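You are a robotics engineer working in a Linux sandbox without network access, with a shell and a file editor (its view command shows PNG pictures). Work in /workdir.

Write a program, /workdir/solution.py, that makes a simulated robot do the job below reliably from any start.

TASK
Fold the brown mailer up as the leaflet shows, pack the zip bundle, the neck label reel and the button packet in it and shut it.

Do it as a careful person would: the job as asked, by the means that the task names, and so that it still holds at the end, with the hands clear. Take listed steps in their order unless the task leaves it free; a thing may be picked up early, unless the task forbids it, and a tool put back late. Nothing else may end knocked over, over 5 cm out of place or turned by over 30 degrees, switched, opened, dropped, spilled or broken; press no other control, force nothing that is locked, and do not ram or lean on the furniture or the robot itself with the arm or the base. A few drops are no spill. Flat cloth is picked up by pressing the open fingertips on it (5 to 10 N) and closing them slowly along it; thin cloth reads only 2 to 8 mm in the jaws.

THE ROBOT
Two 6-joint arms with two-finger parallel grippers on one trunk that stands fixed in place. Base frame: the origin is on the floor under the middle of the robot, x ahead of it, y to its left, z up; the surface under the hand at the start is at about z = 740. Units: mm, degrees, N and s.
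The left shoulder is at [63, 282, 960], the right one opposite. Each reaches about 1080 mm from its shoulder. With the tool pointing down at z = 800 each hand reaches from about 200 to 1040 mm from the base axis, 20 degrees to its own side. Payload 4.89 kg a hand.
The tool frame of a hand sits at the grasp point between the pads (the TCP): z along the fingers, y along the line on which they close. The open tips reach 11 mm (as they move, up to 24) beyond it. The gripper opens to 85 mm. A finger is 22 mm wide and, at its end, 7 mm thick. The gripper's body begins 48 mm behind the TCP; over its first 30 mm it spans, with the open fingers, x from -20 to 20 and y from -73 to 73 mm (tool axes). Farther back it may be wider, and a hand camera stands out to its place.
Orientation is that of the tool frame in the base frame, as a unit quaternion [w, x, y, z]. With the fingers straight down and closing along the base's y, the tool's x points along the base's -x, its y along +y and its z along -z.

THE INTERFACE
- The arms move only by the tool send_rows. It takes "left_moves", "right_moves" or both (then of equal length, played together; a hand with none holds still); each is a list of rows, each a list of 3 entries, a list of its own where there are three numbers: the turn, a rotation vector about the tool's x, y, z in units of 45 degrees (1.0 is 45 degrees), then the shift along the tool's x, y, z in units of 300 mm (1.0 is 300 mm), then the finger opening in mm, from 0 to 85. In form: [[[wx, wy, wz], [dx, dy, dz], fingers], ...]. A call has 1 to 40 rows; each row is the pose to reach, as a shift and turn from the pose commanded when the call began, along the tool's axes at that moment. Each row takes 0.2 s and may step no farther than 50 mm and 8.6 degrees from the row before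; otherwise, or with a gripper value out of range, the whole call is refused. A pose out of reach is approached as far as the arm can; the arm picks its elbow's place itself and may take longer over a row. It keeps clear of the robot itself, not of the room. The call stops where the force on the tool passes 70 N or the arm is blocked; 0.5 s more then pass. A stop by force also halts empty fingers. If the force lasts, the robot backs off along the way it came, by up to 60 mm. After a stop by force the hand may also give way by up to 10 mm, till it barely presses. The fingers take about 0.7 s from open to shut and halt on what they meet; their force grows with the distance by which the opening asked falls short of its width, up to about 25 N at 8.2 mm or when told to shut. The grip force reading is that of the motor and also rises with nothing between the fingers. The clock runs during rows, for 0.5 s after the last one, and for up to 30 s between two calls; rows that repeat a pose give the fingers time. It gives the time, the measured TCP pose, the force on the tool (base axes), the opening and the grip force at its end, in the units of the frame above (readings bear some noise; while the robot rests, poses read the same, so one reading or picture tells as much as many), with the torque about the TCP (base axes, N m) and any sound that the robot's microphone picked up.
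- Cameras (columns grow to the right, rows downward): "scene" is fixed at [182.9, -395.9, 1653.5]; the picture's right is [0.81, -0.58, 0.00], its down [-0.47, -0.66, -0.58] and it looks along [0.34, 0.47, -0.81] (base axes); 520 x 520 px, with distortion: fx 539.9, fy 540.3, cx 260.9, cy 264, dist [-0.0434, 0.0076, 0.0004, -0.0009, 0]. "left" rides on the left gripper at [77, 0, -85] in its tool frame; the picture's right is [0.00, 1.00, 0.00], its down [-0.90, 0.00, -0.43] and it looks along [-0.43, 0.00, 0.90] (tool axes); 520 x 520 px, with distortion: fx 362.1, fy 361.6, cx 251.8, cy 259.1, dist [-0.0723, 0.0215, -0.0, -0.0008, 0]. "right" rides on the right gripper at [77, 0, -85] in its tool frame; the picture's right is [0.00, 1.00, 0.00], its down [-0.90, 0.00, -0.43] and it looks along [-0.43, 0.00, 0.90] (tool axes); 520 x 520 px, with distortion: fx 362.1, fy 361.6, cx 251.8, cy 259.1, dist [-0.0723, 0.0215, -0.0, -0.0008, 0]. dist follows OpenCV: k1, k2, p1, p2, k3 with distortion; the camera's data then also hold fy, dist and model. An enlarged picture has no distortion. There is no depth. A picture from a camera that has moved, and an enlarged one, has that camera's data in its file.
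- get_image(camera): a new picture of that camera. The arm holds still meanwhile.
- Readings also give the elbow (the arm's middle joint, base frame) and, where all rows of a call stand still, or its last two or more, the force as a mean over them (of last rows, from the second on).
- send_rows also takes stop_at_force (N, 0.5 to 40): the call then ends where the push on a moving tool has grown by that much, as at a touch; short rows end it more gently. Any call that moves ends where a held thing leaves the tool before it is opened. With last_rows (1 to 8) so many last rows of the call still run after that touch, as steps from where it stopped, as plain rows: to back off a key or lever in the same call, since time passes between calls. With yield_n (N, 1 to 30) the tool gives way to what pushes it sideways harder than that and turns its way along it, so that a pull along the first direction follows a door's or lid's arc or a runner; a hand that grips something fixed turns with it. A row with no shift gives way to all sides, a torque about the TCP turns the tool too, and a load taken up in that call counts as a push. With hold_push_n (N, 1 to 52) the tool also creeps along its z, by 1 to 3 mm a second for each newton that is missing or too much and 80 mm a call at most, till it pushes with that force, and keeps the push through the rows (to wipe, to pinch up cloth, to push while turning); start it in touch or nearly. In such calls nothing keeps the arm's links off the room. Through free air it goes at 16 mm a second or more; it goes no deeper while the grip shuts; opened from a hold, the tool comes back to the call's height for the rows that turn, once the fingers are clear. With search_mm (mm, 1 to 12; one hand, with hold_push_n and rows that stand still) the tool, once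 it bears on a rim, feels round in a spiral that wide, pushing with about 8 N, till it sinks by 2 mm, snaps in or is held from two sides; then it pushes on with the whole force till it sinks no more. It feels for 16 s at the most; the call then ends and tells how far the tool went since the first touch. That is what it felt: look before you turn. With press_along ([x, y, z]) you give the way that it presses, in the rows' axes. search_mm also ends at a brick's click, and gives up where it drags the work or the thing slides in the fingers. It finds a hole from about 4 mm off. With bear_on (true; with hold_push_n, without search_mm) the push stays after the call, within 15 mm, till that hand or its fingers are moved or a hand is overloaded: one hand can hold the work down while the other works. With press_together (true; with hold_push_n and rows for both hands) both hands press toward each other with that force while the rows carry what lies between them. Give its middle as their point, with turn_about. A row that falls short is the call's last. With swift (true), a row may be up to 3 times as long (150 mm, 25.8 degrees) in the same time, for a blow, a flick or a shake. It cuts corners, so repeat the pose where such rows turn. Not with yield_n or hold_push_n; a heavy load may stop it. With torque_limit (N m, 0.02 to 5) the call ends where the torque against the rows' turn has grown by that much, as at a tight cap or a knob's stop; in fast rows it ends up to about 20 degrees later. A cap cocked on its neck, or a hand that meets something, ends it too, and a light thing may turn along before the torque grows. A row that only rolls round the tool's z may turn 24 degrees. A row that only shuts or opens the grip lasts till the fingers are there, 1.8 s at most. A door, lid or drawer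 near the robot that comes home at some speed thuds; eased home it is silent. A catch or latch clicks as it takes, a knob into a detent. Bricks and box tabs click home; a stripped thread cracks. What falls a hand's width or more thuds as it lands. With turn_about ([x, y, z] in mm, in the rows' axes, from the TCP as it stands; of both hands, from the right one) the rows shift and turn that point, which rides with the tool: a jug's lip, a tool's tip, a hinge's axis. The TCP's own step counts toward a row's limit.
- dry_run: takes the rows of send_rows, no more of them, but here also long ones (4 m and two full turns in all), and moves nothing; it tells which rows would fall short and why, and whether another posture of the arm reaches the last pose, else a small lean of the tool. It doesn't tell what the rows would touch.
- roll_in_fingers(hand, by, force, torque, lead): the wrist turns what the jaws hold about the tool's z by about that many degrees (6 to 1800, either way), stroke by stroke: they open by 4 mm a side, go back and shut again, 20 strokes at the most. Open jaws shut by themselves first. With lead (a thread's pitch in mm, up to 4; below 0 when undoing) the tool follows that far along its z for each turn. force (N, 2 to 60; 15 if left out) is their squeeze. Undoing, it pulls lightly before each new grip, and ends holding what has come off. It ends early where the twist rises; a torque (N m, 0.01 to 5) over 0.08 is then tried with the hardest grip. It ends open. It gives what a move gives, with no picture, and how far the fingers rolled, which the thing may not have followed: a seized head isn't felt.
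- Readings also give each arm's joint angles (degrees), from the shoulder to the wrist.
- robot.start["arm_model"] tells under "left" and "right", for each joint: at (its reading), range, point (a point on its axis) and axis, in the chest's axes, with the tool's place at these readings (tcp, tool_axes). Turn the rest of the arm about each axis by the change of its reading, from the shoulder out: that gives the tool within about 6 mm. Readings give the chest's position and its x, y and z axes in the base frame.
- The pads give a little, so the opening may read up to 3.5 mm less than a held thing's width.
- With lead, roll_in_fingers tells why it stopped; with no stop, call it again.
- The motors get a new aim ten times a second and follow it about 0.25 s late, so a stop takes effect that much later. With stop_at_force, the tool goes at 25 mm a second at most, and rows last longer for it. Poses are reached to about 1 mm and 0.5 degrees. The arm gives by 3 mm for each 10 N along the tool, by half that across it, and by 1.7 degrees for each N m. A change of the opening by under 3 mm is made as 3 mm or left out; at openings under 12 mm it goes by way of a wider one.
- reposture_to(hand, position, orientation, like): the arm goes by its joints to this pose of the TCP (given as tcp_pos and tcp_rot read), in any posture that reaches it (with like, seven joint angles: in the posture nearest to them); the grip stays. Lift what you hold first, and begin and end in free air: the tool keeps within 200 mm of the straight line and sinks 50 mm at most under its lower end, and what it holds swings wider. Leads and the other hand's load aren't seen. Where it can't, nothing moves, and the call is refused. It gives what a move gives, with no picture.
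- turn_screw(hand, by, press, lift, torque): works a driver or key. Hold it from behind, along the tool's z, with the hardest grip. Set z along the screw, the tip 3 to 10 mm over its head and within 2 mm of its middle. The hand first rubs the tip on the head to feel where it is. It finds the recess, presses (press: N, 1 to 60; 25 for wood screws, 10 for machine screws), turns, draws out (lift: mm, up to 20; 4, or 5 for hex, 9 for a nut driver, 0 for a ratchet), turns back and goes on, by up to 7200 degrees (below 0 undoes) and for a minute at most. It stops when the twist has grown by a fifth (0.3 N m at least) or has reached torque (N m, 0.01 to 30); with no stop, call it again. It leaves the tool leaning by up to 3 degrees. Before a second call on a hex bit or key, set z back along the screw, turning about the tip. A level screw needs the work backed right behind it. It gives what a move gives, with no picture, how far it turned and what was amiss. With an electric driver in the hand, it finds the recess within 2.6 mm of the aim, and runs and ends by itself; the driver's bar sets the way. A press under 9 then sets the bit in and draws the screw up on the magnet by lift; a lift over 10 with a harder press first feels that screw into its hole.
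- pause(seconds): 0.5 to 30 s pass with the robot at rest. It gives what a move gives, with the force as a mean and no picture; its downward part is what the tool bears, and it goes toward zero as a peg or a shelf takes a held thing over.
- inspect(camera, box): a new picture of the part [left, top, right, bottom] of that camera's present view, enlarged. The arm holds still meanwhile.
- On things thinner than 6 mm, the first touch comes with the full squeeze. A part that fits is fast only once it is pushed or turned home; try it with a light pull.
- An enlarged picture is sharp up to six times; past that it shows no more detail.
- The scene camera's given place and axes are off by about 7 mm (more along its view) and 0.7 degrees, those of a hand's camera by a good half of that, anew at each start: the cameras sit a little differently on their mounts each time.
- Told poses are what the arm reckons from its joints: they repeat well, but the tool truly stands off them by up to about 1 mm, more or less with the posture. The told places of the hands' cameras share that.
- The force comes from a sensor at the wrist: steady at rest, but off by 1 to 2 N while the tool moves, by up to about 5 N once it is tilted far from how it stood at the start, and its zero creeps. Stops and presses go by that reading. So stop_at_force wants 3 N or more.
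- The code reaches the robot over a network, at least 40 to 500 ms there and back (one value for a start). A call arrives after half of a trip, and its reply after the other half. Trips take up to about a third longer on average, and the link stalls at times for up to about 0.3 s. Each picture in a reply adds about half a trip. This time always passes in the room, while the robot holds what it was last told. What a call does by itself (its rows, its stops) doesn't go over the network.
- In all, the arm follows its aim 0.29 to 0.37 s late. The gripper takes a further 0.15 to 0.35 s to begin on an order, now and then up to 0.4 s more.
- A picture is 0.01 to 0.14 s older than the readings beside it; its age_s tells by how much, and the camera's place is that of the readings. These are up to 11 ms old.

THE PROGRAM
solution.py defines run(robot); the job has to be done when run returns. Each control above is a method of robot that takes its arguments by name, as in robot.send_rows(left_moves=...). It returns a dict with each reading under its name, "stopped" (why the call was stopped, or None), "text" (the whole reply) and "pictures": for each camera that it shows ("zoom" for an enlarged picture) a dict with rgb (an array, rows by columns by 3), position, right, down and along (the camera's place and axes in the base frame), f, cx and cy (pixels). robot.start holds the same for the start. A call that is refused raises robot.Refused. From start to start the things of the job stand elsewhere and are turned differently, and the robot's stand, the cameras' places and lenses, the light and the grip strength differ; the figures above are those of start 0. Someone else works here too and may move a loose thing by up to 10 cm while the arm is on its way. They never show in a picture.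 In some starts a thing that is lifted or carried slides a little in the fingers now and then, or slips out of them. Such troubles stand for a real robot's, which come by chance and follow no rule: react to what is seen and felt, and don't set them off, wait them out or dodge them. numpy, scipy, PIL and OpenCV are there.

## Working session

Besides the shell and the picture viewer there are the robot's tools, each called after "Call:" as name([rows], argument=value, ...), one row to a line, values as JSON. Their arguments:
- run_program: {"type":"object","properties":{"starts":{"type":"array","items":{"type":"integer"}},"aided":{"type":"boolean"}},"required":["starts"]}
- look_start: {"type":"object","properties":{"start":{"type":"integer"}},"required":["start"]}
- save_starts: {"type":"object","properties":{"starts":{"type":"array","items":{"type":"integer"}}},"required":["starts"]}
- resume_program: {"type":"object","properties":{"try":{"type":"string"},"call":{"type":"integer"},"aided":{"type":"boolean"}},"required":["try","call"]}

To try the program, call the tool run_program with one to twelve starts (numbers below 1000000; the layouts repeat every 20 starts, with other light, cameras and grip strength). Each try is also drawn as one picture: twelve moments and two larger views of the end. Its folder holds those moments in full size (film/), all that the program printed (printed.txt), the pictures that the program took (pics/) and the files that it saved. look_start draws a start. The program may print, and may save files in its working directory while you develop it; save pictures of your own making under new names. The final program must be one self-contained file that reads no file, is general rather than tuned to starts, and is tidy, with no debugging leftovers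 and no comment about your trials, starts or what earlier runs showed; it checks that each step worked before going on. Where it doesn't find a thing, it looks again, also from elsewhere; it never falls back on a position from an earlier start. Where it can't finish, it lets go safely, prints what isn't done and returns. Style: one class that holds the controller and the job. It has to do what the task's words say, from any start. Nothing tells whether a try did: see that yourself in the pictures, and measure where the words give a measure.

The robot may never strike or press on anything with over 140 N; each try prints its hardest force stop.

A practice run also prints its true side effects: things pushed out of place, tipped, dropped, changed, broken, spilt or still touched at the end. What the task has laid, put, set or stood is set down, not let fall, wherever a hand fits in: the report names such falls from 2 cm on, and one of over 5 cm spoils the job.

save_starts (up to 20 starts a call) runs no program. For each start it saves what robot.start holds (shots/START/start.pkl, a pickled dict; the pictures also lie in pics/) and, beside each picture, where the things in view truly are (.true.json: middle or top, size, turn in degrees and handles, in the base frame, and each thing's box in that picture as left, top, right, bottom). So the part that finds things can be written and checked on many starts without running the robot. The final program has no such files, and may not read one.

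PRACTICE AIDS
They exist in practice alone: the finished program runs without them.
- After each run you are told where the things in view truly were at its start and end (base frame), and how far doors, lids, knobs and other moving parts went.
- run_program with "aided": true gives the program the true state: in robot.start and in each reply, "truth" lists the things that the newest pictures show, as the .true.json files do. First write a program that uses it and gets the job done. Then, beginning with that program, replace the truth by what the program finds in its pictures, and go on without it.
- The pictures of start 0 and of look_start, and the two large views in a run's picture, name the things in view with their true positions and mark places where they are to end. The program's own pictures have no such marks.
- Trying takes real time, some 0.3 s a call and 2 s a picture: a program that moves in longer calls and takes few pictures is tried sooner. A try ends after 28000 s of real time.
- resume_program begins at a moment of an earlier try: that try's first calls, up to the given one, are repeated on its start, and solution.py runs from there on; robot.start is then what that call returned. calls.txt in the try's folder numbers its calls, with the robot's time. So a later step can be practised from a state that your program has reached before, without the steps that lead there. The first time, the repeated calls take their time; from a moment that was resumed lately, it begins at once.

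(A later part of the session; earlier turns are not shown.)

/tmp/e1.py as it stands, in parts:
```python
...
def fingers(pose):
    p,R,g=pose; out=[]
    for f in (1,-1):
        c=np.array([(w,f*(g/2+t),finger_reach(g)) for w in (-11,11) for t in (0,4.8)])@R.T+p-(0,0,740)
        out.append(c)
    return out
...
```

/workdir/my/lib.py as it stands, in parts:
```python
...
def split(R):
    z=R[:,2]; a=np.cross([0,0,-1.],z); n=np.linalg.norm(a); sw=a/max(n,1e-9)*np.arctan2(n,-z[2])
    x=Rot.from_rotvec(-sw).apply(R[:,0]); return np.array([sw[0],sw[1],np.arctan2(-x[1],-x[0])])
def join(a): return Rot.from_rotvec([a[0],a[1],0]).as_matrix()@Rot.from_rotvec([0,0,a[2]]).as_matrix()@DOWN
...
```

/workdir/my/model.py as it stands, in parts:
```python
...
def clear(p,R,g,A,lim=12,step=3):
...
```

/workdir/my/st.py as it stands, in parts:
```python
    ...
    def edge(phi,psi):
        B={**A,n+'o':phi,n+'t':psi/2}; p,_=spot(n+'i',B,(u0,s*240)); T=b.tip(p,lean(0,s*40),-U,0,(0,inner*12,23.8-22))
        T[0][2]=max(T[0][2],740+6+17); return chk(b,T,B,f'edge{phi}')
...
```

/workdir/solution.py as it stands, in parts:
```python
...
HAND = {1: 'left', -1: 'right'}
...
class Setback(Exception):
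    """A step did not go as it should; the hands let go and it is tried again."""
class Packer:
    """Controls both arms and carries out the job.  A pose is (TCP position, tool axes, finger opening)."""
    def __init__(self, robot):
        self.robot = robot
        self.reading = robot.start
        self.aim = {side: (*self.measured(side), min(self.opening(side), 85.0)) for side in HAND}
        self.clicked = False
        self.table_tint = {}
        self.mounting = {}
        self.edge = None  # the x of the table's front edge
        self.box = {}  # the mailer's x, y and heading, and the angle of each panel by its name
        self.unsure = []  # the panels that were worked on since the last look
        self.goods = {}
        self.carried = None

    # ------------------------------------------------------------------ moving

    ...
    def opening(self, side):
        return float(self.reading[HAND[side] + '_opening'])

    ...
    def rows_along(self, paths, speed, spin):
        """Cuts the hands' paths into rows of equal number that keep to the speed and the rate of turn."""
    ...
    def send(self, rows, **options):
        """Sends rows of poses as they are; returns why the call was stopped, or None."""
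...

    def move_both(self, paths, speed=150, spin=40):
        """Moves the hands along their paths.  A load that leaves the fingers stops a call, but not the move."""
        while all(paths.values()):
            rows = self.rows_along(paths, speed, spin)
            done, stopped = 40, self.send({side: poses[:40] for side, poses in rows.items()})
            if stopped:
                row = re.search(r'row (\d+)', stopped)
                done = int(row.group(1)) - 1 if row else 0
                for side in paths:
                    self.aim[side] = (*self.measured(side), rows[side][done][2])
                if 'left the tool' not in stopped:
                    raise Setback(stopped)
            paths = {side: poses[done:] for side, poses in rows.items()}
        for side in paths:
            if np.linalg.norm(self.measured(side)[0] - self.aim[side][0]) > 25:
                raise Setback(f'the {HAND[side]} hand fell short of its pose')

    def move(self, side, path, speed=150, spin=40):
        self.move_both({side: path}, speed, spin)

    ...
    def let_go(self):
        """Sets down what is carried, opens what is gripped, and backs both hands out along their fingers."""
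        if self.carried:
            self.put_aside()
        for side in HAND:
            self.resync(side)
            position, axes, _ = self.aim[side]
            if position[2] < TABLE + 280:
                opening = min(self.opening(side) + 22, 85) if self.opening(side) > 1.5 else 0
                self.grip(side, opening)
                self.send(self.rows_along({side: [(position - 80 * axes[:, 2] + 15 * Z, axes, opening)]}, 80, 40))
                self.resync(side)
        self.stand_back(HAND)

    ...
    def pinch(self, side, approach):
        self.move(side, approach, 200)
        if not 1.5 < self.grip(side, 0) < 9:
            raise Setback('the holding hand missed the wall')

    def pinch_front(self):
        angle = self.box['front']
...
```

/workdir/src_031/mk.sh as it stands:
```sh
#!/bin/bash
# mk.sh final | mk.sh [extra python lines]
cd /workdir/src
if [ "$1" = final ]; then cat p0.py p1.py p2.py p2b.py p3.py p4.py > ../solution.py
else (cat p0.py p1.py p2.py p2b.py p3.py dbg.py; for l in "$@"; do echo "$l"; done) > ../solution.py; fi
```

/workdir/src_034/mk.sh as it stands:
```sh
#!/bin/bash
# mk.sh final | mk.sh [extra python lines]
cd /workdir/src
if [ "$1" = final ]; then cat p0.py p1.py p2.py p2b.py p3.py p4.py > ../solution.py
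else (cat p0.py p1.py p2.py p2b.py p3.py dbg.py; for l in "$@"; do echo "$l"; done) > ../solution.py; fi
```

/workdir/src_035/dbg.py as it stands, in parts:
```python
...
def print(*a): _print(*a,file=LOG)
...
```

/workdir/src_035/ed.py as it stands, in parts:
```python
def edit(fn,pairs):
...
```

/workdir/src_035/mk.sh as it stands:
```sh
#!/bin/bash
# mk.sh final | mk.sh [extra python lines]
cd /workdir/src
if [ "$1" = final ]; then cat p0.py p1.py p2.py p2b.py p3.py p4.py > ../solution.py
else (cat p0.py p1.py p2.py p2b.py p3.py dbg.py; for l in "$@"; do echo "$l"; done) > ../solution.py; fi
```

Call:
resume_program(try="035_start67", call=67, aided=true)

```text
start 67: the program ran to its end; ended at 150 s after 2 calls; force stops 0; side effects: trims box flap is still touched; picture: runs/037_start67/film.png
truly, at the start (base frame, mm): brown mailer middle [523.0, -47.0, 741.0], turned -71.0 degrees; zip bundle middle [545.0, 291.0, 748.0], turned 82.0 degrees; brown mailer inside top [527.0, -45.0, 743.0], turned -71.0 degrees; neck label reel middle [494.0, -296.0, 748.0], turned -2.0 degrees; button packet middle [773.0, -183.0, 748.0], turned 158.0 degrees; brown mailer right inner wall middle [590.0, -241.0, 741.0], turned to 0.0 degrees (shut 90.0, open 0.0); brown mailer right wall top middle [578.0, -205.0, 741.0], turned to 0.0 degrees (shut 90.0, open 0.0); brown mailer right outer wall middle [565.0, -169.0, 741.0], turned to -0.0 degrees (shut 90.0, open 0.0); brown mailer right front ear middle [477.0, -183.0, 741.0], turned to -0.0 degrees (shut 90.0, open 0.0); brown mailer left inner wall middle [456.0, 148.0, 741.0], turned to 0.0 degrees (shut 90.0, open 0.0); brown mailer left back ear middle [570.0, 90.0, 741.0], turned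 to 0.0 degrees (shut 90.0, open 0.0); brown mailer left wall top middle [469.0, 112.0, 741.0], turned to 0.0 degrees (shut 90.0, open 0.0); brown mailer right back ear middle [644.0, -126.0, 741.0], turned to 0.0 degrees (shut 90.0, open 0.0); brown mailer left lid wing middle [656.0, 113.0, 741.0], turned to 0.0 degrees (shut 90.0, open 0.0); brown mailer left outer wall middle [481.0, 75.0, 741.0], turned to -0.0 degrees (shut 90.0, open 0.0); brown mailer front wall middle [439.0, -76.0, 741.0], turned to 0.0 degrees (shut 90.0, open 0.0)
truly, at the end (base frame, mm): brown mailer middle [500.0, 16.0, 742.0], turned -93.0 degrees; zip bundle middle [502.0, 391.0, 748.0], turned 0.0 degrees; brown mailer inside top [504.0, 16.0, 743.0], turned -93.0 degrees; neck label reel middle [500.0, -390.0, 748.0], turned 30.0 degrees; button packet middle [702.0, -389.0, 748.0], turned -90.0 degrees; brown mailer front wall middle [440.0, 19.0, 776.0], turned to 80.4 degrees (shut 90.0, open 0.0); brown mailer tuck flap middle [761.0, 3.0, 741.0], turned to -0.0 degrees (shut 90.0, open 0.0); brown mailer right lid wing middle [671.0, -101.0, 742.0], turned to 1.1 degrees (shut 90.0, open 0.0); brown mailer left front ear middle [445.0, 132.0, 775.0], turned to -0.9 degrees (shut 90.0, open 0.0); brown mailer lid middle [677.0, 7.0, 741.0], turned to 0.1 degrees (shut 90.0, open 0.0); brown mailer left outer wall middle [506.0, 145.0, 742.0], turned to 0.3 degrees (shut 90.0, open 0.0); brown mailer right front ear middle [434.0, -95.0, 775.0], turned to -0.9 degrees (shut 90.0, open 0.0); brown mailer left wall top middle [508.0, 183.0, 742.0], turned to 0.3 degrees (shut 90.0, open 0.0); brown mailer right back ear middle [582.0, -102.0, 742.0], turned to 0.5 degrees (shut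 90.0, open 0.0); brown mailer back wall middle [589.0, 11.0, 742.0], turned to -0.2 degrees (shut 90.0, open 0.0); brown mailer left back ear middle [593.0, 125.0, 742.0], turned to 0.0 degrees (shut 90.0, open 0.0)
truly, parts that move: brown mailer right inner wall turns from 90 (shut) to 0 (open) degrees: 0 at the start, 0 to 0 on the way, -0 at the end; brown mailer right wall top turns from 90 (shut) to 0 (open) degrees: 0 at the start, 0 to 0.2 on the way, 0.2 at the end; brown mailer right outer wall turns from 90 (shut) to 0 (open) degrees: -0 at the start, -0 to 0.2 on the way, 0.2 at the end; brown mailer right front ear turns from 90 (shut) to 0 (open) degrees: -0 at the start, -10.1 to -0 on the way, -0.9 at the end; brown mailer left inner wall turns from 90 (shut) to 0 (open) degrees: 0 at the start, 0 to 0 on the way, -0 at the end; brown mailer left back ear turns from 90 (shut) to 0 (open) degrees: 0 at the start, 0 to 0.1 on the way, 0 at the end; brown mailer left wall top turns from 90 (shut) to 0 (open) degrees: 0 at the start, 0 to 0.3 on the way, 0.3 at the end; brown mailer right back ear turns from 90 (shut) to 0 (open) degrees: 0 at the start, 0 to 0.5 on the way, 0.5 at the end
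STOPPED: None
time: 149.8
left_tcp_pos: [433.6, 54.8, 840.2]
left_force: [0.2, -0.6, -1.1]
left_opening: 0.0
```

Call:
resume_program(try="035_start67", call=65, aided=true)

```text
start 67: the program ran to its end; ended at 146 s after 2 calls; force stops 0; side effects: none; picture: runs/038_start67/film.png
truly, at the start (base frame, mm): brown mailer middle [523.0, -47.0, 741.0], turned -71.0 degrees; zip bundle middle [545.0, 291.0, 748.0], turned 82.0 degrees; brown mailer inside top [527.0, -45.0, 743.0], turned -71.0 degrees; neck label reel middle [494.0, -296.0, 748.0], turned -2.0 degrees; button packet middle [773.0, -183.0, 748.0], turned 158.0 degrees; brown mailer right inner wall middle [590.0, -241.0, 741.0], turned to 0.0 degrees (shut 90.0, open 0.0); brown mailer right wall top middle [578.0, -205.0, 741.0], turned to 0.0 degrees (shut 90.0, open 0.0); brown mailer right outer wall middle [565.0, -169.0, 741.0], turned to -0.0 degrees (shut 90.0, open 0.0); brown mailer right front ear middle [477.0, -183.0, 741.0], turned to -0.0 degrees (shut 90.0, open 0.0); brown mailer left inner wall middle [456.0, 148.0, 741.0], turned to 0.0 degrees (shut 90.0, open 0.0); brown mailer left back ear middle [570.0, 90.0, 741.0], turned to 0.0 degrees (shut 90.0, open 0.0); brown mailer left wall top middle [469.0, 112.0, 741.0], turned to 0.0 degrees (shut 90.0, open 0.0); brown mailer right back ear middle [644.0, -126.0, 741.0], turned to 0.0 degrees (shut 90.0, open 0.0); brown mailer left lid wing middle [656.0, 113.0, 741.0], turned to 0.0 degrees (shut 90.0, open 0.0); brown mailer left outer wall middle [481.0, 75.0, 741.0], turned to -0.0 degrees (shut 90.0, open 0.0); brown mailer front wall middle [439.0, -76.0, 741.0], turned to 0.0 degrees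 (shut 90.0, open 0.0)
truly, at the end (base frame, mm): brown mailer middle [501.0, 14.0, 742.0], turned -94.0 degrees; zip bundle middle [502.0, 391.0, 748.0], turned 0.0 degrees; brown mailer inside top [505.0, 14.0, 743.0], turned -94.0 degrees; neck label reel middle [500.0, -390.0, 748.0], turned 30.0 degrees; button packet middle [702.0, -389.0, 748.0], turned -90.0 degrees; brown mailer front wall middle [441.0, 18.0, 776.0], turned to 80.4 degrees (shut 90.0, open 0.0); brown mailer left front ear middle [448.0, 132.0, 775.0], turned to -0.9 degrees (shut 90.0, open 0.0); brown mailer left outer wall middle [509.0, 143.0, 742.0], turned to 0.4 degrees (shut 90.0, open 0.0); brown mailer right front ear middle [433.0, -96.0, 775.0], turned to -0.9 degrees (shut 90.0, open 0.0); brown mailer right lid wing middle [670.0, -105.0, 742.0], turned to 1.1 degrees (shut 90.0, open 0.0); brown mailer left wall top middle [511.0, 182.0, 742.0], turned to 0.3 degrees (shut 90.0, open 0.0); brown mailer tuck flap middle [762.0, -2.0, 742.0], turned to 0.3 degrees (shut 90.0, open 0.0); brown mailer back wall middle [590.0, 9.0, 742.0], turned to -0.2 degrees (shut 90.0, open 0.0); brown mailer left back ear middle [596.0, 122.0, 742.0], turned to 0.0 degrees (shut 90.0, open 0.0); brown mailer lid middle [678.0, 3.0, 742.0], turned to 0.1 degrees (shut 90.0, open 0.0); brown mailer right outer wall middle [492.0, -114.0, 742.0], turned to 0.2 degrees (shut 90.0, open 0.0)
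truly, parts that move: brown mailer right inner wall turns from 90 (shut) to 0 (open) degrees: 0 at the start, 0 to 0 on the way, -0 at the end; brown mailer right wall top turns from 90 (shut) to 0 (open) degrees: 0 at the start, 0 to 0.2 on the way, 0.2 at the end; brown mailer right outer wall turns from 90 (shut) to 0 (open) degrees: -0 at the start, -0 to 0.2 on the way, 0.2 at the end; brown mailer right front ear turns from 90 (shut) to 0 (open) degrees: -0 at the start, -10.1 to -0 on the way, -0.9 at the end; brown mailer left inner wall turns from 90 (shut) to 0 (open) degrees: 0 at the start, 0 to 0 on the way, -0 at the end; brown mailer left back ear turns from 90 (shut) to 0 (open) degrees: 0 at the start, 0 to 0.1 on the way, 0 at the end; brown mailer left wall top turns from 90 (shut) to 0 (open) degrees: 0 at the start, 0 to 0.3 on the way, 0.3 at the end; brown mailer right back ear turns from 90 (shut) to 0 (open) degrees: 0 at the start, 0 to 0 on the way, 0 at the end
STOPPED: stopped in row 26 (left hand): the held thing left the tool; the commanded pose is now the measured one
time: 145.9
left_tcp_pos: [433.8, 54.8, 840.3]
left_force: [0.0, -0.7, -0.8]
left_opening: 0.0
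stopped in row 26 (left hand): the held thing left the tool; the commanded pose is now the measured one
```

```bash
cd /workdir; cp final_035.py solution.py; cp -r src src_035
cat src/inj.py; echo ----; cat src/ed.py; echo ----; grep -n "pinch" final_035.py; echo ----
python3 - <<'E'
import re,glob,collections
res=collections.defaultdict(list)
for f in sorted(glob.glob('/workdir/runs/03[14]_start*/log.txt')):
    pin={}; stage=''
    for l in open(f):
        if l.startswith('=='): stage=' '.join(l.split()[1:3]).split(' t=')[0]; pin={}
        m=re.match(r'\s+#(\d+) (\w+):(\d+)',l)
        if not m: continue
        for h,o in re.findall(r'\|([lr]) p.*? o([\d.]+)',l):
            o=float(o)
            if m.group(2)=='pinch' and o<9: pin[h]=o
            elif h in pin:
                if o>12: del pin[h]
                else: res[(stage,h,m.group(2))].append((o,f.split('/')[-2],m.group(1)))
for k,v in sorted(res.items()):
    v.sort(); print(k,len(v),v[:3],v[-1][0])
E
```

```text
import os
START=int(os.getcwd().split('start')[-1]) if 'start' in os.getcwd() else -1
def inject_latch(sides):
    todo=set(sides); orig=Packer.latch_wall
    def f(s,side):
        if side not in todo: return orig(s,side)
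        todo.discard(side); print('INJECT no latch')
        s.clicked=False; s.move(side,[s.shifted(s.aim[side],z=70,opening=60),s.shifted(s.aim[side],v=side*20,z=120,opening=60)],60)
        s.box.update({f'{HAND[side]} {part}': 90 for part in ('outer', 'top', 'front ear', 'back ear')},front=90, back=90); return True
    Packer.latch_wall=f
def inject_shut():
    todo=[1,2]; orig=Packer.shut; mv=Debug.move
    def shut(s):
        if not todo: return orig(s)
        k=todo.pop(0); print('INJECT shut',k)
        if k==1:
            s.hold_side_wall(); s.unsure=['lid','tuck flap']
            def on(lid):
                p,n=outer_face('lid',{'back':89,'lid':lid},215,10); return s.against(p,n,leaning(20-lid/3,0),V,0,1)
            s.move(1,[s.shifted(on(-10),z=90),on(-10)],200); s.move(1,[on(a) for a in (0,20,40,60,70,80)],60); s.move(1,[s.shifted(on(80),u=60,z=60),s.shifted(on(80),u=60,z=170)],60)
            s.stop_pressing(-1,50,40); s.box.update({'lid':90,'tuck flap':90}); s.look(low=True); return False
        n=[0]
        def move(self,side,path,*a):
            if len(path)==3 and a==(40,) and path[0][2]==80: raise Setback('injected')
            return mv(self,side,path,*a)
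        Debug.move=move
        try: return orig(s)
        finally: Debug.move=mv
    Packer.shut=shut
----
def edit(fn,pairs):
    s=open('/workdir/src/'+fn).read()
    for a,b in pairs:
        if isinstance(a,tuple):
            i=s.index(a[0]); j=s.index(a[1],i); s=s[:i]+b+s[j:]
        else:
            assert s.count(a)==1,(a,s.count(a))
            s=s.replace(a,b)
    open('/workdir/src/'+fn,'w').write(s)
----
835:    def pinch(self, side, approach):
840:    def pinch_front(self):
843:        self.pinch(1, [self.shifted(above, -45, 70, 110), self.shifted(above, -45, 0, 20), above, astride,
865:        self.pinch_front()
1038:            self.pinch(-1, [self.shifted(outside, z=110), outside, self.back_hold(angle, 40, self.box)])
1048:            self.pinch_front()
1089:        self.pinch_front()
1095:        self.pinch(-1, [self.shifted(on_flap(start, 40, 80), z=50), on_flap(start, 40, 60), on_flap(start, 40)])
1126:            self.pinch_front()
----
('bend_flap', 'l', 'bend_flap') 44 [(2.7, '031_start54', '245'), (2.7, '034_start64', '273'), (2.7, '034_start68', '261')] 3.3
('bend_flap', 'r', 'bend_flap') 44 [(2.7, '031_start54', '250'), (2.7, '034_start64', '278'), (2.7, '034_start68', '268')] 3.3
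('close_side -1', 'l', 'close_side') 23 [(2.6, '031_start46', '151'), (2.7, '031_start54', '133'), (2.7, '034_start64', '151')] 3.2
('close_side -1', 'l', 'raise_flap') 46 [(2.6, '031_start46', '172'), (2.6, '031_start46', '174'), (2.7, '031_start54', '154')] 3.2
('close_side 1', 'r', 'close_side') 28 [(2.6, '031_start46', '97'), (2.7, '034_start68', '90'), (2.7, '034_start69', '95')] 3.3
('close_side 1', 'r', 'raise_flap') 48 [(2.6, '031_start46', '118'), (2.6, '031_start46', '120'), (2.7, '031_start41', '102')] 3.3
('fold_wing -1', 'l', 'fold_wing') 22 [(2.7, '031_start54', '264'), (2.7, '034_start64', '292'), (2.7, '034_start68', '280')] 3.0
('lift_back', 'l', 'lift_back') 75 [(2.6, '031_start46', '54'), (2.6, '031_start46', '55'), (2.6, '031_start46', '70')] 3.3
```

```bash
cd /workdir/src; grep -n "self.carried = None\|def move_both\|def let_go\|def pinch\b\|def pinch(" p*.py
python3 - <<'E'
import sys; sys.path.insert(0,'/workdir/src')
from ed import edit
import glob
def where(t): 
    r=[f.split('/')[-1] for f in sorted(glob.glob('/workdir/src/p*.py')) if t in open(f).read()]; assert len(r)==1,(t,r); return r[0]
pairs=[
("""        self.goods = {}
        self.carried = None
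""","""        self.goods = {}
        self.carried = None
        self.pinching = set()  # the sides whose fingers are shut on a panel
"""),
("""    def move_both(self, paths, speed=150, spin=40):
        \"\"\"Moves the hands along their paths.  A load that leaves the fingers stops a call, but not the move.\"\"\"
        while all(paths.values()):
""","""    def check_pinch(self, paths):
        \"\"\"A hand that has lost its panel must not go on, or the shut fingers would come down on the card's edge.\"\"\"
        for side in self.pinching & set(paths):
            if paths[side][0][2] > 0:
                self.pinching.remove(side)
            elif self.opening(side) < 1.5:
                raise Setback(f'the card slipped out of the {HAND[side]} hand')

    def move_both(self, paths, speed=150, spin=40):
        \"\"\"Moves the hands along their paths.  A load that leaves the fingers stops a call, but not the move.\"\"\"
        while all(paths.values()):
            self.check_pinch(paths)
"""),
("""backs both hands out along their fingers.\"\"\"
""","""backs both hands out along their fingers.\"\"\"
        self.pinching.clear()
"""),
("""            raise Setback('the holding hand missed the wall')
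""","""            raise Setback('the holding hand missed the wall')
        self.pinching.add(side)
"""),
]
for a,b in pairs: edit(where(a),[(a,b)])
E
cat > inj2.py <<'E'

import os
START=int(os.getcwd().split('start')[-1]) if 'start' in os.getcwd() else -1
def inject_slips(todo):
    # todo: set of stage names in which the first tilt / swing loses its pinch
    todo=set(todo); mb=Packer.move_both
    def move_both(s,paths,*a):
        import sys
        f=sys._getframe(1)
        while f.f_code.co_name in ('move','move_both'): f=f.f_back
        name=f.f_code.co_name
        hit=s.stage in todo and s.pinching and ((name in ('lift_back','raise_flap') and len(paths)==2) or (name=='bend_flap' and len(s.pinching)==2))
        mb(s,paths,*a)
        if hit:
            todo.discard(s.stage); side=-1 if name=='bend_flap' else list(s.pinching)[0]; print('INJECT slip',s.stage,side)
            p,ax,_=s.aim[side]; out=p-(34 if name!='bend_flap' else 45)*ax[:,2]
            s.send({side:[(p,ax,14)]*5}); s.send(s.rows_along({side:[(out,ax,14)]},80,40)); s.send({side:[(out,ax,0)]})
    Packer.move_both=move_both
E
./mk.sh final; diff ../final_035.py ../solution.py; awk 'length>120' ../solution.py | wc -l; cp ../solution.py ../final_next.py
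head -30 mock.py; grep -n "argv" mock.py
```

```text
p0.py:153:        self.carried = None
p1.py:52:    def move_both(self, paths, speed=150, spin=40):
p1.py:148:    def let_go(self):
p3.py:57:            self.carried = None
p3.py:80:        self.carried = None
p3.py:148:        self.carried = None
p3.py:223:    def pinch(self, side, approach):
153a154
>         self.pinching = set()  # the sides whose fingers are shut on a panel
205a207,214
>     def check_pinch(self, paths):
>         """A hand that has lost its panel must not go on, or the shut fingers would come down on the card's edge."""
>         for side in self.pinching & set(paths):
>             if paths[side][0][2] > 0:
>                 self.pinching.remove(side)
>             elif self.opening(side) < 1.5:
>                 raise Setback(f'the card slipped out of the {HAND[side]} hand')
> 
208a218
>             self.check_pinch(paths)
303a314
>         self.pinching.clear()
838a850
>         self.pinching.add(side)
0
# kinematic check of solution.py; the world is taken to be as the program believes
import sys,os,json; sys.path.insert(0,'/workdir/my'); os.makedirs('/tmp/mk',exist_ok=True); os.chdir('/tmp/mk')
import model,numpy as np
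from types import SimpleNamespace as NS
start=int(sys.argv[1]); EDGE=float(sys.argv[2]); CLEAR=len(sys.argv)>3
class M(model.Mock):
    def attach(s,P,G):
        s.Pk=P; s.G=G; T={t['name']:t for t in s.truth}; s.truth=None; P.robot.T={}; s.hits={}
        def survey():
            axes=G['pointing'](G['leaning'](10,0),-G['U'])
            P.move_both({side:[(np.array([500,50+side*220,1130.]),axes,85)] for side in (1,-1)},230)
            m=T['brown mailer']; P.box=dict(x=m['centre'][0],y=m['centre'][1],heading=m['yaw']+90); P.edge=EDGE; P.stand_back((1,-1))
            P.goods={k:NS(at=np.array(T[k]['centre'][:2],float),yaw=T[k]['yaw']) for k in G['GOODS']}
        def look(sides=(1,-1),reach=40,low=False):
            P.stand_back(sides); low and P.low_view(); P.box.setdefault('rocked',0); P.box={**{k:0 for k in G['PANELS'] if 'inner' not in k},**P.box}
            if P.stage.startswith('pack') and not P.carried: k=P.stage[5:]; P.goods[k].at=np.array([P.box['x'],P.box['y']])
            return []
        P.survey=survey; P.look=look; P.picture=lambda s:None; P.note_goods=lambda v:set(G['GOODS'])
        P.opening=lambda side:(P.carried.span if P.carried and P.carried.side==side else max(3,s.g[G['HAND'][side]]))
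        touch=P.touch
        def t2(side,pose,force,speed=12):
            f=sys._getframe(1).f_code.co_name; d={'press_down':11,'bring_to_edge':10,'latch_wall':12,'shut':10}.get(f,0)
            touch(side,(pose[0]+[0,0,d],*pose[1:]),force,speed); P.clicked=True; return d
        P.touch=t2
    def note(s,kind,val,txt):
        f=sys._getframe(1)
        while f and f.f_code.co_name in ('note','send_rows','f','send','move','move_both','grip','touch','t2','stand_back','look','press_down','pinch'): f=f.f_back
        where=f'{f.f_code.co_name}:{f.f_lineno}'
        if kind=='chest':
            val=min(max(P[0]-160,P[2]-797)-r for a,b,r in model.capsules(txt,s.q[txt])[2:] for P in np.linspace(a,b,5))
5:start=int(sys.argv[1]); EDGE=float(sys.argv[2]); CLEAR=len(sys.argv)>3
```

```bash
cd /workdir/src; ./mk.sh; timeout 400 python3 mock.py 3 350 2>&1 | tail -8; tail -2 /tmp/mk/log.txt | cut -c1-200
./mk.sh "$(cat inj2.py)" "inject_slips({82:['lift_back','close_side 1'],85:['close_side -1','bend_flap'],88:['close_side 1','close_side -1']}.get(START,[]))"; python3 -c "import ast;ast.parse(open('/workdir/solution.py').read());print('ok')"
```

```text
The mailer is packed and shut.
raise_front           gap      28.7 call 34 lknu--grip raise_front:827
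close_side 1          sing      0.3 call 85 right raise_flap:997
close_side -1         gap      26.0 call 143 lplug-grip close_side:1080
time 638 calls 276
RESULT shut True
The mailer is packed and shut.
ok
```

Call:
run_program(starts=[67,82,85,88], aided=true)

```text
start 67: the program ran to its end; ended at 751 s after 351 calls; force stops 0; side effects: none; picture: runs/039_start67/film.png
truly, at the start (base frame, mm): brown mailer middle [523.0, -47.0, 741.0], turned -71.0 degrees; zip bundle middle [545.0, 291.0, 748.0], turned 82.0 degrees; brown mailer inside top [527.0, -45.0, 743.0], turned -71.0 degrees; neck label reel middle [494.0, -296.0, 748.0], turned -2.0 degrees; button packet middle [773.0, -183.0, 748.0], turned 158.0 degrees; brown mailer right inner wall middle [590.0, -241.0, 741.0], turned to 0.0 degrees (shut 90.0, open 0.0); brown mailer right wall top middle [578.0, -205.0, 741.0], turned to 0.0 degrees (shut 90.0, open 0.0); brown mailer right outer wall middle [565.0, -169.0, 741.0], turned to -0.0 degrees (shut 90.0, open 0.0); brown mailer right front ear middle [477.0, -183.0, 741.0], turned to -0.0 degrees (shut 90.0, open 0.0); brown mailer left inner wall middle [456.0, 148.0, 741.0], turned to 0.0 degrees (shut 90.0, open 0.0); brown mailer left back ear middle [570.0, 90.0, 741.0], turned to 0.0 degrees (shut 90.0, open 0.0); brown mailer left wall top middle [469.0, 112.0, 741.0], turned to 0.0 degrees (shut 90.0, open 0.0); brown mailer right back ear middle [644.0, -126.0, 741.0], turned to 0.0 degrees (shut 90.0, open 0.0); brown mailer left lid wing middle [656.0, 113.0, 741.0], turned to 0.0 degrees (shut 90.0, open 0.0); brown mailer left outer wall middle [481.0, 75.0, 741.0], turned to -0.0 degrees (shut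 90.0, open 0.0); brown mailer front wall middle [439.0, -76.0, 741.0], turned to 0.0 degrees (shut 90.0, open 0.0)
truly, at the end (base frame, mm): brown mailer right wall top middle [522.0, -90.0, 812.0], turned to 93.1 degrees (shut 90.0, open 0.0); brown mailer left wall top middle [520.0, 91.0, 812.0], turned to 92.2 degrees (shut 90.0, open 0.0); brown mailer right lid wing middle [524.0, -82.0, 784.0], turned to 89.2 degrees (shut 90.0, open 0.0); brown mailer left lid wing middle [522.0, 82.0, 784.0], turned to 90.5 degrees (shut 90.0, open 0.0); brown mailer lid middle [521.0, 1.0, 810.0], turned to 91.5 degrees (shut 90.0, open 0.0); brown mailer right outer wall middle [522.0, -93.0, 777.0], turned to 89.6 degrees (shut 90.0, open 0.0); brown mailer left outer wall middle [520.0, 94.0, 777.0], turned to 89.6 degrees (shut 90.0, open 0.0); brown mailer right inner wall middle [522.0, -86.0, 777.0], turned to 86.4 degrees (shut 90.0, open 0.0); brown mailer left inner wall middle [520.0, 87.0, 777.0], turned to 87.2 degrees (shut 90.0, open 0.0); brown mailer back wall middle [574.0, 1.0, 777.0], turned to 91.0 degrees (shut 90.0, open 0.0); brown mailer front wall middle [467.0, 0.0, 777.0], turned to 89.3 degrees (shut 90.0, open 0.0); brown mailer tuck flap middle [470.0, 0.0, 776.0], turned to 88.2 degrees (shut 90.0, open 0.0)
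truly, parts that move: brown mailer right inner wall turns from 90 (shut) to 0 (open) degrees: 0 at the start, 0 to 98.4 on the way, 86.4 at the end; brown mailer right wall top turns from 90 (shut) to 0 (open) degrees: 0 at the start, 0 to 99.6 on the way, 93.1 at the end; brown mailer right outer wall turns from 90 (shut) to 0 (open) degrees: -0 at the start, -0 to 90.3 on the way, 89.6 at the end; brown mailer right front ear turns from 90 (shut) to 0 (open) degrees: -0 at the start, -8.7 to 145.9 on the way, 89.5 at the end; brown mailer left inner wall turns from 90 (shut) to 0 (open) degrees: 0 at the start, 0 to 109.4 on the way, 87.2 at the end; brown mailer left back ear turns from 90 (shut) to 0 (open) degrees: 0 at the start, -4.4 to 147.9 on the way, 89.5 at the end; brown mailer left wall top turns from 90 (shut) to 0 (open) degrees: 0 at the start, -0.3 to 92.4 on the way, 92.2 at the end; brown mailer right back ear turns from 90 (shut) to 0 (open) degrees: 0 at the start, -1.1 to 147.8 on the way, 89.5 at the end

start 82: the program ran to its end; ended at 920 s after 411 calls; force stops 0; side effects: none; picture: runs/039_start82/film.png
truly, at the start (base frame, mm): brown mailer middle [615.0, 96.0, 741.0], turned -94.0 degrees; zip bundle middle [563.0, 473.0, 748.0], turned -61.0 degrees; brown mailer inside top [619.0, 96.0, 743.0], turned -94.0 degrees; neck label reel middle [551.0, -208.0, 748.0], turned -70.0 degrees; button packet middle [657.0, -311.0, 748.0], turned -179.0 degrees; brown mailer right inner wall middle [602.0, -109.0, 741.0], turned to 0.0 degrees (shut 90.0, open 0.0); brown mailer left inner wall middle [629.0, 302.0, 741.0], turned to 0.0 degrees (shut 90.0, open 0.0); brown mailer left wall top middle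 [626.0, 264.0, 741.0], turned to 0.0 degrees (shut 90.0, open 0.0); brown mailer right wall top middle [604.0, -71.0, 741.0], turned to 0.0 degrees (shut 90.0, open 0.0); brown mailer left outer wall middle [623.0, 225.0, 741.0], turned to -0.0 degrees (shut 90.0, open 0.0); brown mailer left front ear middle [535.0, 216.0, 741.0], turned to -0.0 degrees (shut 90.0, open 0.0); brown mailer right outer wall middle [607.0, -32.0, 741.0], turned to -0.0 degrees (shut 90.0, open 0.0); brown mailer left back ear middle [710.0, 204.0, 741.0], turned to 0.0 degrees (shut 90.0, open 0.0); brown mailer right back ear middle [696.0, -23.0, 741.0], turned to 0.0 degrees (shut 90.0, open 0.0); brown mailer right front ear middle [520.0, -12.0, 741.0], turned to -0.0 degrees (shut 90.0, open 0.0); brown mailer left lid wing middle [799.0, 193.0, 741.0], turned to 0.0 degrees (shut 90.0, open 0.0)
truly, at the end (base frame, mm): brown mailer right wall top middle [556.0, -91.0, 812.0], turned to 93.5 degrees (shut 90.0, open 0.0); brown mailer left wall top middle [556.0, 89.0, 812.0], turned to 90.6 degrees (shut 90.0, open 0.0); brown mailer right lid wing middle [558.0, -83.0, 784.0], turned to 90.3 degrees (shut 90.0, open 0.0); brown mailer left lid wing middle [558.0, 81.0, 784.0], turned to 89.8 degrees (shut 90.0, open 0.0); brown mailer lid middle [556.0, -1.0, 810.0], turned to 91.4 degrees (shut 90.0, open 0.0); brown mailer right outer wall middle [556.0, -94.0, 777.0], turned to 89.6 degrees (shut 90.0, open 0.0); brown mailer left outer wall middle [556.0, 93.0, 777.0], turned to 89.6 degrees (shut 90.0, open 0.0); brown mailer right inner wall middle [556.0, -87.0, 777.0], turned to 85.9 degrees (shut 90.0, open 0.0); brown mailer left inner wall middle [556.0, 85.0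, 778.0], turned to 88.8 degrees (shut 90.0, open 0.0); brown mailer back wall middle [609.0, -1.0, 777.0], turned to 91.1 degrees (shut 90.0, open 0.0); brown mailer front wall middle [501.0, -1.0, 777.0], turned to 89.3 degrees (shut 90.0, open 0.0); brown mailer tuck flap middle [504.0, -1.0, 776.0], turned to 88.2 degrees (shut 90.0, open 0.0)
truly, parts that move: brown mailer right inner wall turns from 90 (shut) to 0 (open) degrees: 0 at the start, 0 to 98.9 on the way, 85.9 at the end; brown mailer left inner wall turns from 90 (shut) to 0 (open) degrees: 0 at the start, 0 to 105.7 on the way, 88.8 at the end; brown mailer left wall top turns from 90 (shut) to 0 (open) degrees: 0 at the start, -0.5 to 90.9 on the way, 90.6 at the end; brown mailer right wall top turns from 90 (shut) to 0 (open) degrees: 0 at the start, 0 to 99.4 on the way, 93.5 at the end; brown mailer left outer wall turns from 90 (shut) to 0 (open) degrees: -0 at the start, -0 to 90.4 on the way, 89.6 at the end; brown mailer left front ear turns from 90 (shut) to 0 (open) degrees: -0 at the start, -6.9 to 144.8 on the way, 89.5 at the end; brown mailer right outer wall turns from 90 (shut) to 0 (open) degrees: -0 at the start, -0 to 90.3 on the way, 89.6 at the end; brown mailer left back ear turns from 90 (shut) to 0 (open) degrees: 0 at the start, -4.8 to 146.8 on the way, 89.5 at the end

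start 85: the program ran to its end; ended at 798 s after 362 calls; force stops 0; side effects: none; picture: runs/039_start85/film.png
truly, at the start (base frame, mm): brown mailer middle [506.0, -3.0, 741.0], turned -79.0 degrees; zip bundle middle [540.0, 438.0, 748.0], turned 164.0 degrees; brown mailer inside top [510.0, -2.0, 743.0], turned -79.0 degrees; neck label reel middle [591.0, -331.0, 748.0], turned 176.0 degrees; button packet middle [637.0, -247.0, 748.0], turned 100.0 degrees; brown mailer left lid wing middle [660.0, 136.0, 741.0], turned to 0.0 degrees (shut 90.0, open 0.0); brown mailer right inner wall middle [544.0, -206.0, 741.0], turned to 0.0 degrees (shut 90.0, open 0.0); brown mailer left back ear middle [572.0, 125.0, 741.0], turned to 0.0 degrees (shut 90.0, open 0.0); brown mailer right wall top middle [537.0, -168.0, 741.0], turned to 0.0 degrees (shut 90.0, open 0.0); brown mailer lid middle [681.0, 30.0, 741.0], turned to -0.0 degrees (shut 90.0, open 0.0); brown mailer tuck flap middle [763.0, 45.0, 741.0], turned to -0.0 degrees (shut 90.0, open 0.0); brown mailer left wall top middle [475.0, 162.0, 741.0], turned to 0.0 degrees (shut 90.0, open 0.0); brown mailer left inner wall middle [468.0, 200.0, 741.0], turned to 0.0 degrees (shut 90.0, open 0.0); brown mailer right outer wall middle [530.0, -130.0, 741.0], turned to -0.0 degrees (shut 90.0, open 0.0); brown mailer left outer wall middle [482.0, 124.0, 741.0], turned to -0.0 degrees (shut 90.0, open 0.0); brown mailer back wall middle [594.0, 13.0, 741.0], turned to -0.0 degrees (shut 90.0, open 0.0)
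truly, at the end (base frame, mm): brown mailer left wall top middle [521.0, 90.0, 812.0], turned to 92.1 degrees (shut 90.0, open 0.0); brown mailer right wall top middle [520.0, -90.0, 812.0], turned to 92.8 degrees (shut 90.0, open 0.0); brown mailer left lid wing middle [523.0, 82.0, 784.0], turned to 90.5 degrees (shut 90.0, open 0.0); brown mailer right lid wing middle [522.0, -82.0, 784.0], turned to 89.2 degrees (shut 90.0, open 0.0); brown mailer lid middle [521.0, 0.0, 810.0], turned to 91.4 degrees (shut 90.0, open 0.0); brown mailer left outer wall middle [521.0, 94.0, 777.0], turned to 89.6 degrees (shut 90.0, open 0.0); brown mailer right outer wall middle [520.0, -93.0, 777.0], turned to 89.6 degrees (shut 90.0, open 0.0); brown mailer left inner wall middle [521.0, 86.0, 777.0], turned to 87.3 degrees (shut 90.0, open 0.0); brown mailer right inner wall middle [520.0, -86.0, 777.0], turned to 86.6 degrees (shut 90.0, open 0.0); brown mailer back wall middle [574.0, 0.0, 777.0], turned to 91.1 degrees (shut 90.0, open 0.0); brown mailer front wall middle [466.0, 0.0, 777.0], turned to 89.3 degrees (shut 90.0, open 0.0); brown mailer tuck flap middle [469.0, 0.0, 776.0], turned to 88.2 degrees (shut 90.0, open 0.0)
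truly, parts that move: brown mailer left lid wing turns from 90 (shut) to 0 (open) degrees: 0 at the start, 0 to 157.3 on the way, 90.5 at the end; brown mailer right inner wall turns from 90 (shut) to 0 (open) degrees: 0 at the start, 0 to 109.6 on the way, 86.6 at the end; brown mailer left back ear turns from 90 (shut) to 0 (open) degrees: 0 at the start, -4.9 to 145.9 on the way, 89.5 at the end; brown mailer right wall top turns from 90 (shut) to 0 (open) degrees: 0 at the start, -0.1 to 99.6 on the way, 92.8 at the end; brown mailer lid turns from 90 (shut) to 0 (open) degrees: -0 at the start, -1.7 to 91.5 on the way, 91.4 at the end; brown mailer tuck flap turns from 90 (shut) to 0 (open) degrees: -0 at the start, -0.5 to 114.7 on the way, 88.2 at the end; brown mailer left wall top turns from 90 (shut) to 0 (open) degrees: 0 at the start, 0 to 92.5 on the way, 92.1 at the end; brown mailer left inner wall turns from 90 (shut) to 0 (open) degrees: 0 at the start, 0 to 110 on the way, 87.3 at the end

start 88: the program ran to its end; ended at 619 s after 285 calls; force stops 0; side effects: none; picture: runs/039_start88/film.png
truly, at the start (base frame, mm): brown mailer middle [579.0, 92.0, 741.0], turned -127.0 degrees; zip bundle middle [529.0, 411.0, 748.0], turned -176.0 degrees; brown mailer inside top [582.0, 89.0, 743.0], turned -127.0 degrees; neck label reel middle [477.0, -245.0, 748.0], turned -92.0 degrees; button packet middle [694.0, -198.0, 748.0], turned 103.0 degrees; brown mailer left front ear middle [576.0, 236.0, 741.0], turned to -0.0 degrees (shut 90.0, open 0.0); brown mailer left inner wall middle [702.0, 257.0, 741.0], turned to 0.0 degrees (shut 90.0, open 0.0); brown mailer left wall top middle [679.0, 226.0, 741.0],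 turned to 0.0 degrees (shut 90.0, open 0.0); brown mailer left outer wall middle [656.0, 195.0, 741.0], turned to -0.0 degrees (shut 90.0, open 0.0); brown mailer front wall middle [507.0, 145.0, 741.0], turned to 0.0 degrees (shut 90.0, open 0.0); brown mailer left back ear middle [717.0, 130.0, 741.0], turned to 0.0 degrees (shut 90.0, open 0.0); brown mailer right lid wing middle [655.0, -101.0, 741.0], turned to 0.0 degrees (shut 90.0, open 0.0); brown mailer back wall middle [650.0, 38.0, 741.0], turned to -0.0 degrees (shut 90.0, open 0.0); brown mailer left lid wing middle [785.0, 72.0, 741.0], turned to 0.0 degrees (shut 90.0, open 0.0); brown mailer right back ear middle [581.0, -52.0, 741.0], turned to 0.0 degrees (shut 90.0, open 0.0); brown mailer tuck flap middle [788.0, -65.0, 741.0], turned to -0.0 degrees (shut 90.0, open 0.0)
truly, at the end (base frame, mm): brown mailer middle [521.0, 0.0, 741.0], turned -90.0 degrees; zip bundle middle [529.0, 411.0, 748.0], turned -176.0 degrees; brown mailer inside top [525.0, 0.0, 743.0], turned -90.0 degrees; neck label reel middle [499.0, -391.0, 748.0], turned -57.0 degrees; button packet middle [699.0, -390.0, 748.0], turned 90.0 degrees; brown mailer tuck flap middle [613.0, 0.0, 946.0], turned to 0.2 degrees (shut 90.0, open 0.0); brown mailer left lid wing middle [597.0, 108.0, 863.0], turned to 1.1 degrees (shut 90.0, open 0.0); brown mailer right lid wing middle [597.0, -109.0, 862.0], turned to 0.0 degrees (shut 90.0, open 0.0); brown mailer left inner wall middle [521.0, 105.0, 815.0], turned to 72.1 degrees (shut 90.0, open 0.0); brown mailer lid middle [597.0, 0.0, 863.0], turned to 0.0 degrees (shut 90.0, open 0.0); brown mailer left wall top middle [521.0, 138.0, 800.0], turned to 38.3 degrees (shut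 90.0, open 0.0); brown mailer left back ear middle [558.0, 93.0, 779.0], turned to 82.8 degrees (shut 90.0, open 0.0); brown mailer left front ear middle [485.0, 93.0, 779.0], turned to 83.4 degrees (shut 90.0, open 0.0); brown mailer right back ear middle [581.0, -114.0, 775.0], turned to -0.2 degrees (shut 90.0, open 0.0); brown mailer left outer wall middle [521.0, 116.0, 769.0], turned to 50.6 degrees (shut 90.0, open 0.0); brown mailer right front ear middle [460.0, -114.0, 775.0], turned to -0.9 degrees (shut 90.0, open 0.0)
truly, parts that move: brown mailer left front ear turns from 90 (shut) to 0 (open) degrees: -0 at the start, -7.4 to 146 on the way, 83.4 at the end; brown mailer left inner wall turns from 90 (shut) to 0 (open) degrees: 0 at the start, 0 to 120.4 on the way, 72.1 at the end; brown mailer left wall top turns from 90 (shut) to 0 (open) degrees: 0 at the start, -0.4 to 71.3 on the way, 38.3 at the end; brown mailer left outer wall turns from 90 (shut) to 0 (open) degrees: -0 at the start, -0 to 90.5 on the way, 50.6 at the end; brown mailer front wall turns from 90 (shut) to 0 (open) degrees: 0 at the start, 0 to 138.7 on the way, 80 at the end; brown mailer left back ear turns from 90 (shut) to 0 (open) degrees: 0 at the start, -4.5 to 145.5 on the way, 82.8 at the end; brown mailer right lid wing turns from 90 (shut) to 0 (open) degrees: 0 at the start, 0 to 0 on the way, 0 at the end; brown mailer back wall turns from 90 (shut) to 0 (open) degrees: -0 at the start, -0 to 87.3 on the way, 79.5 at the end
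```

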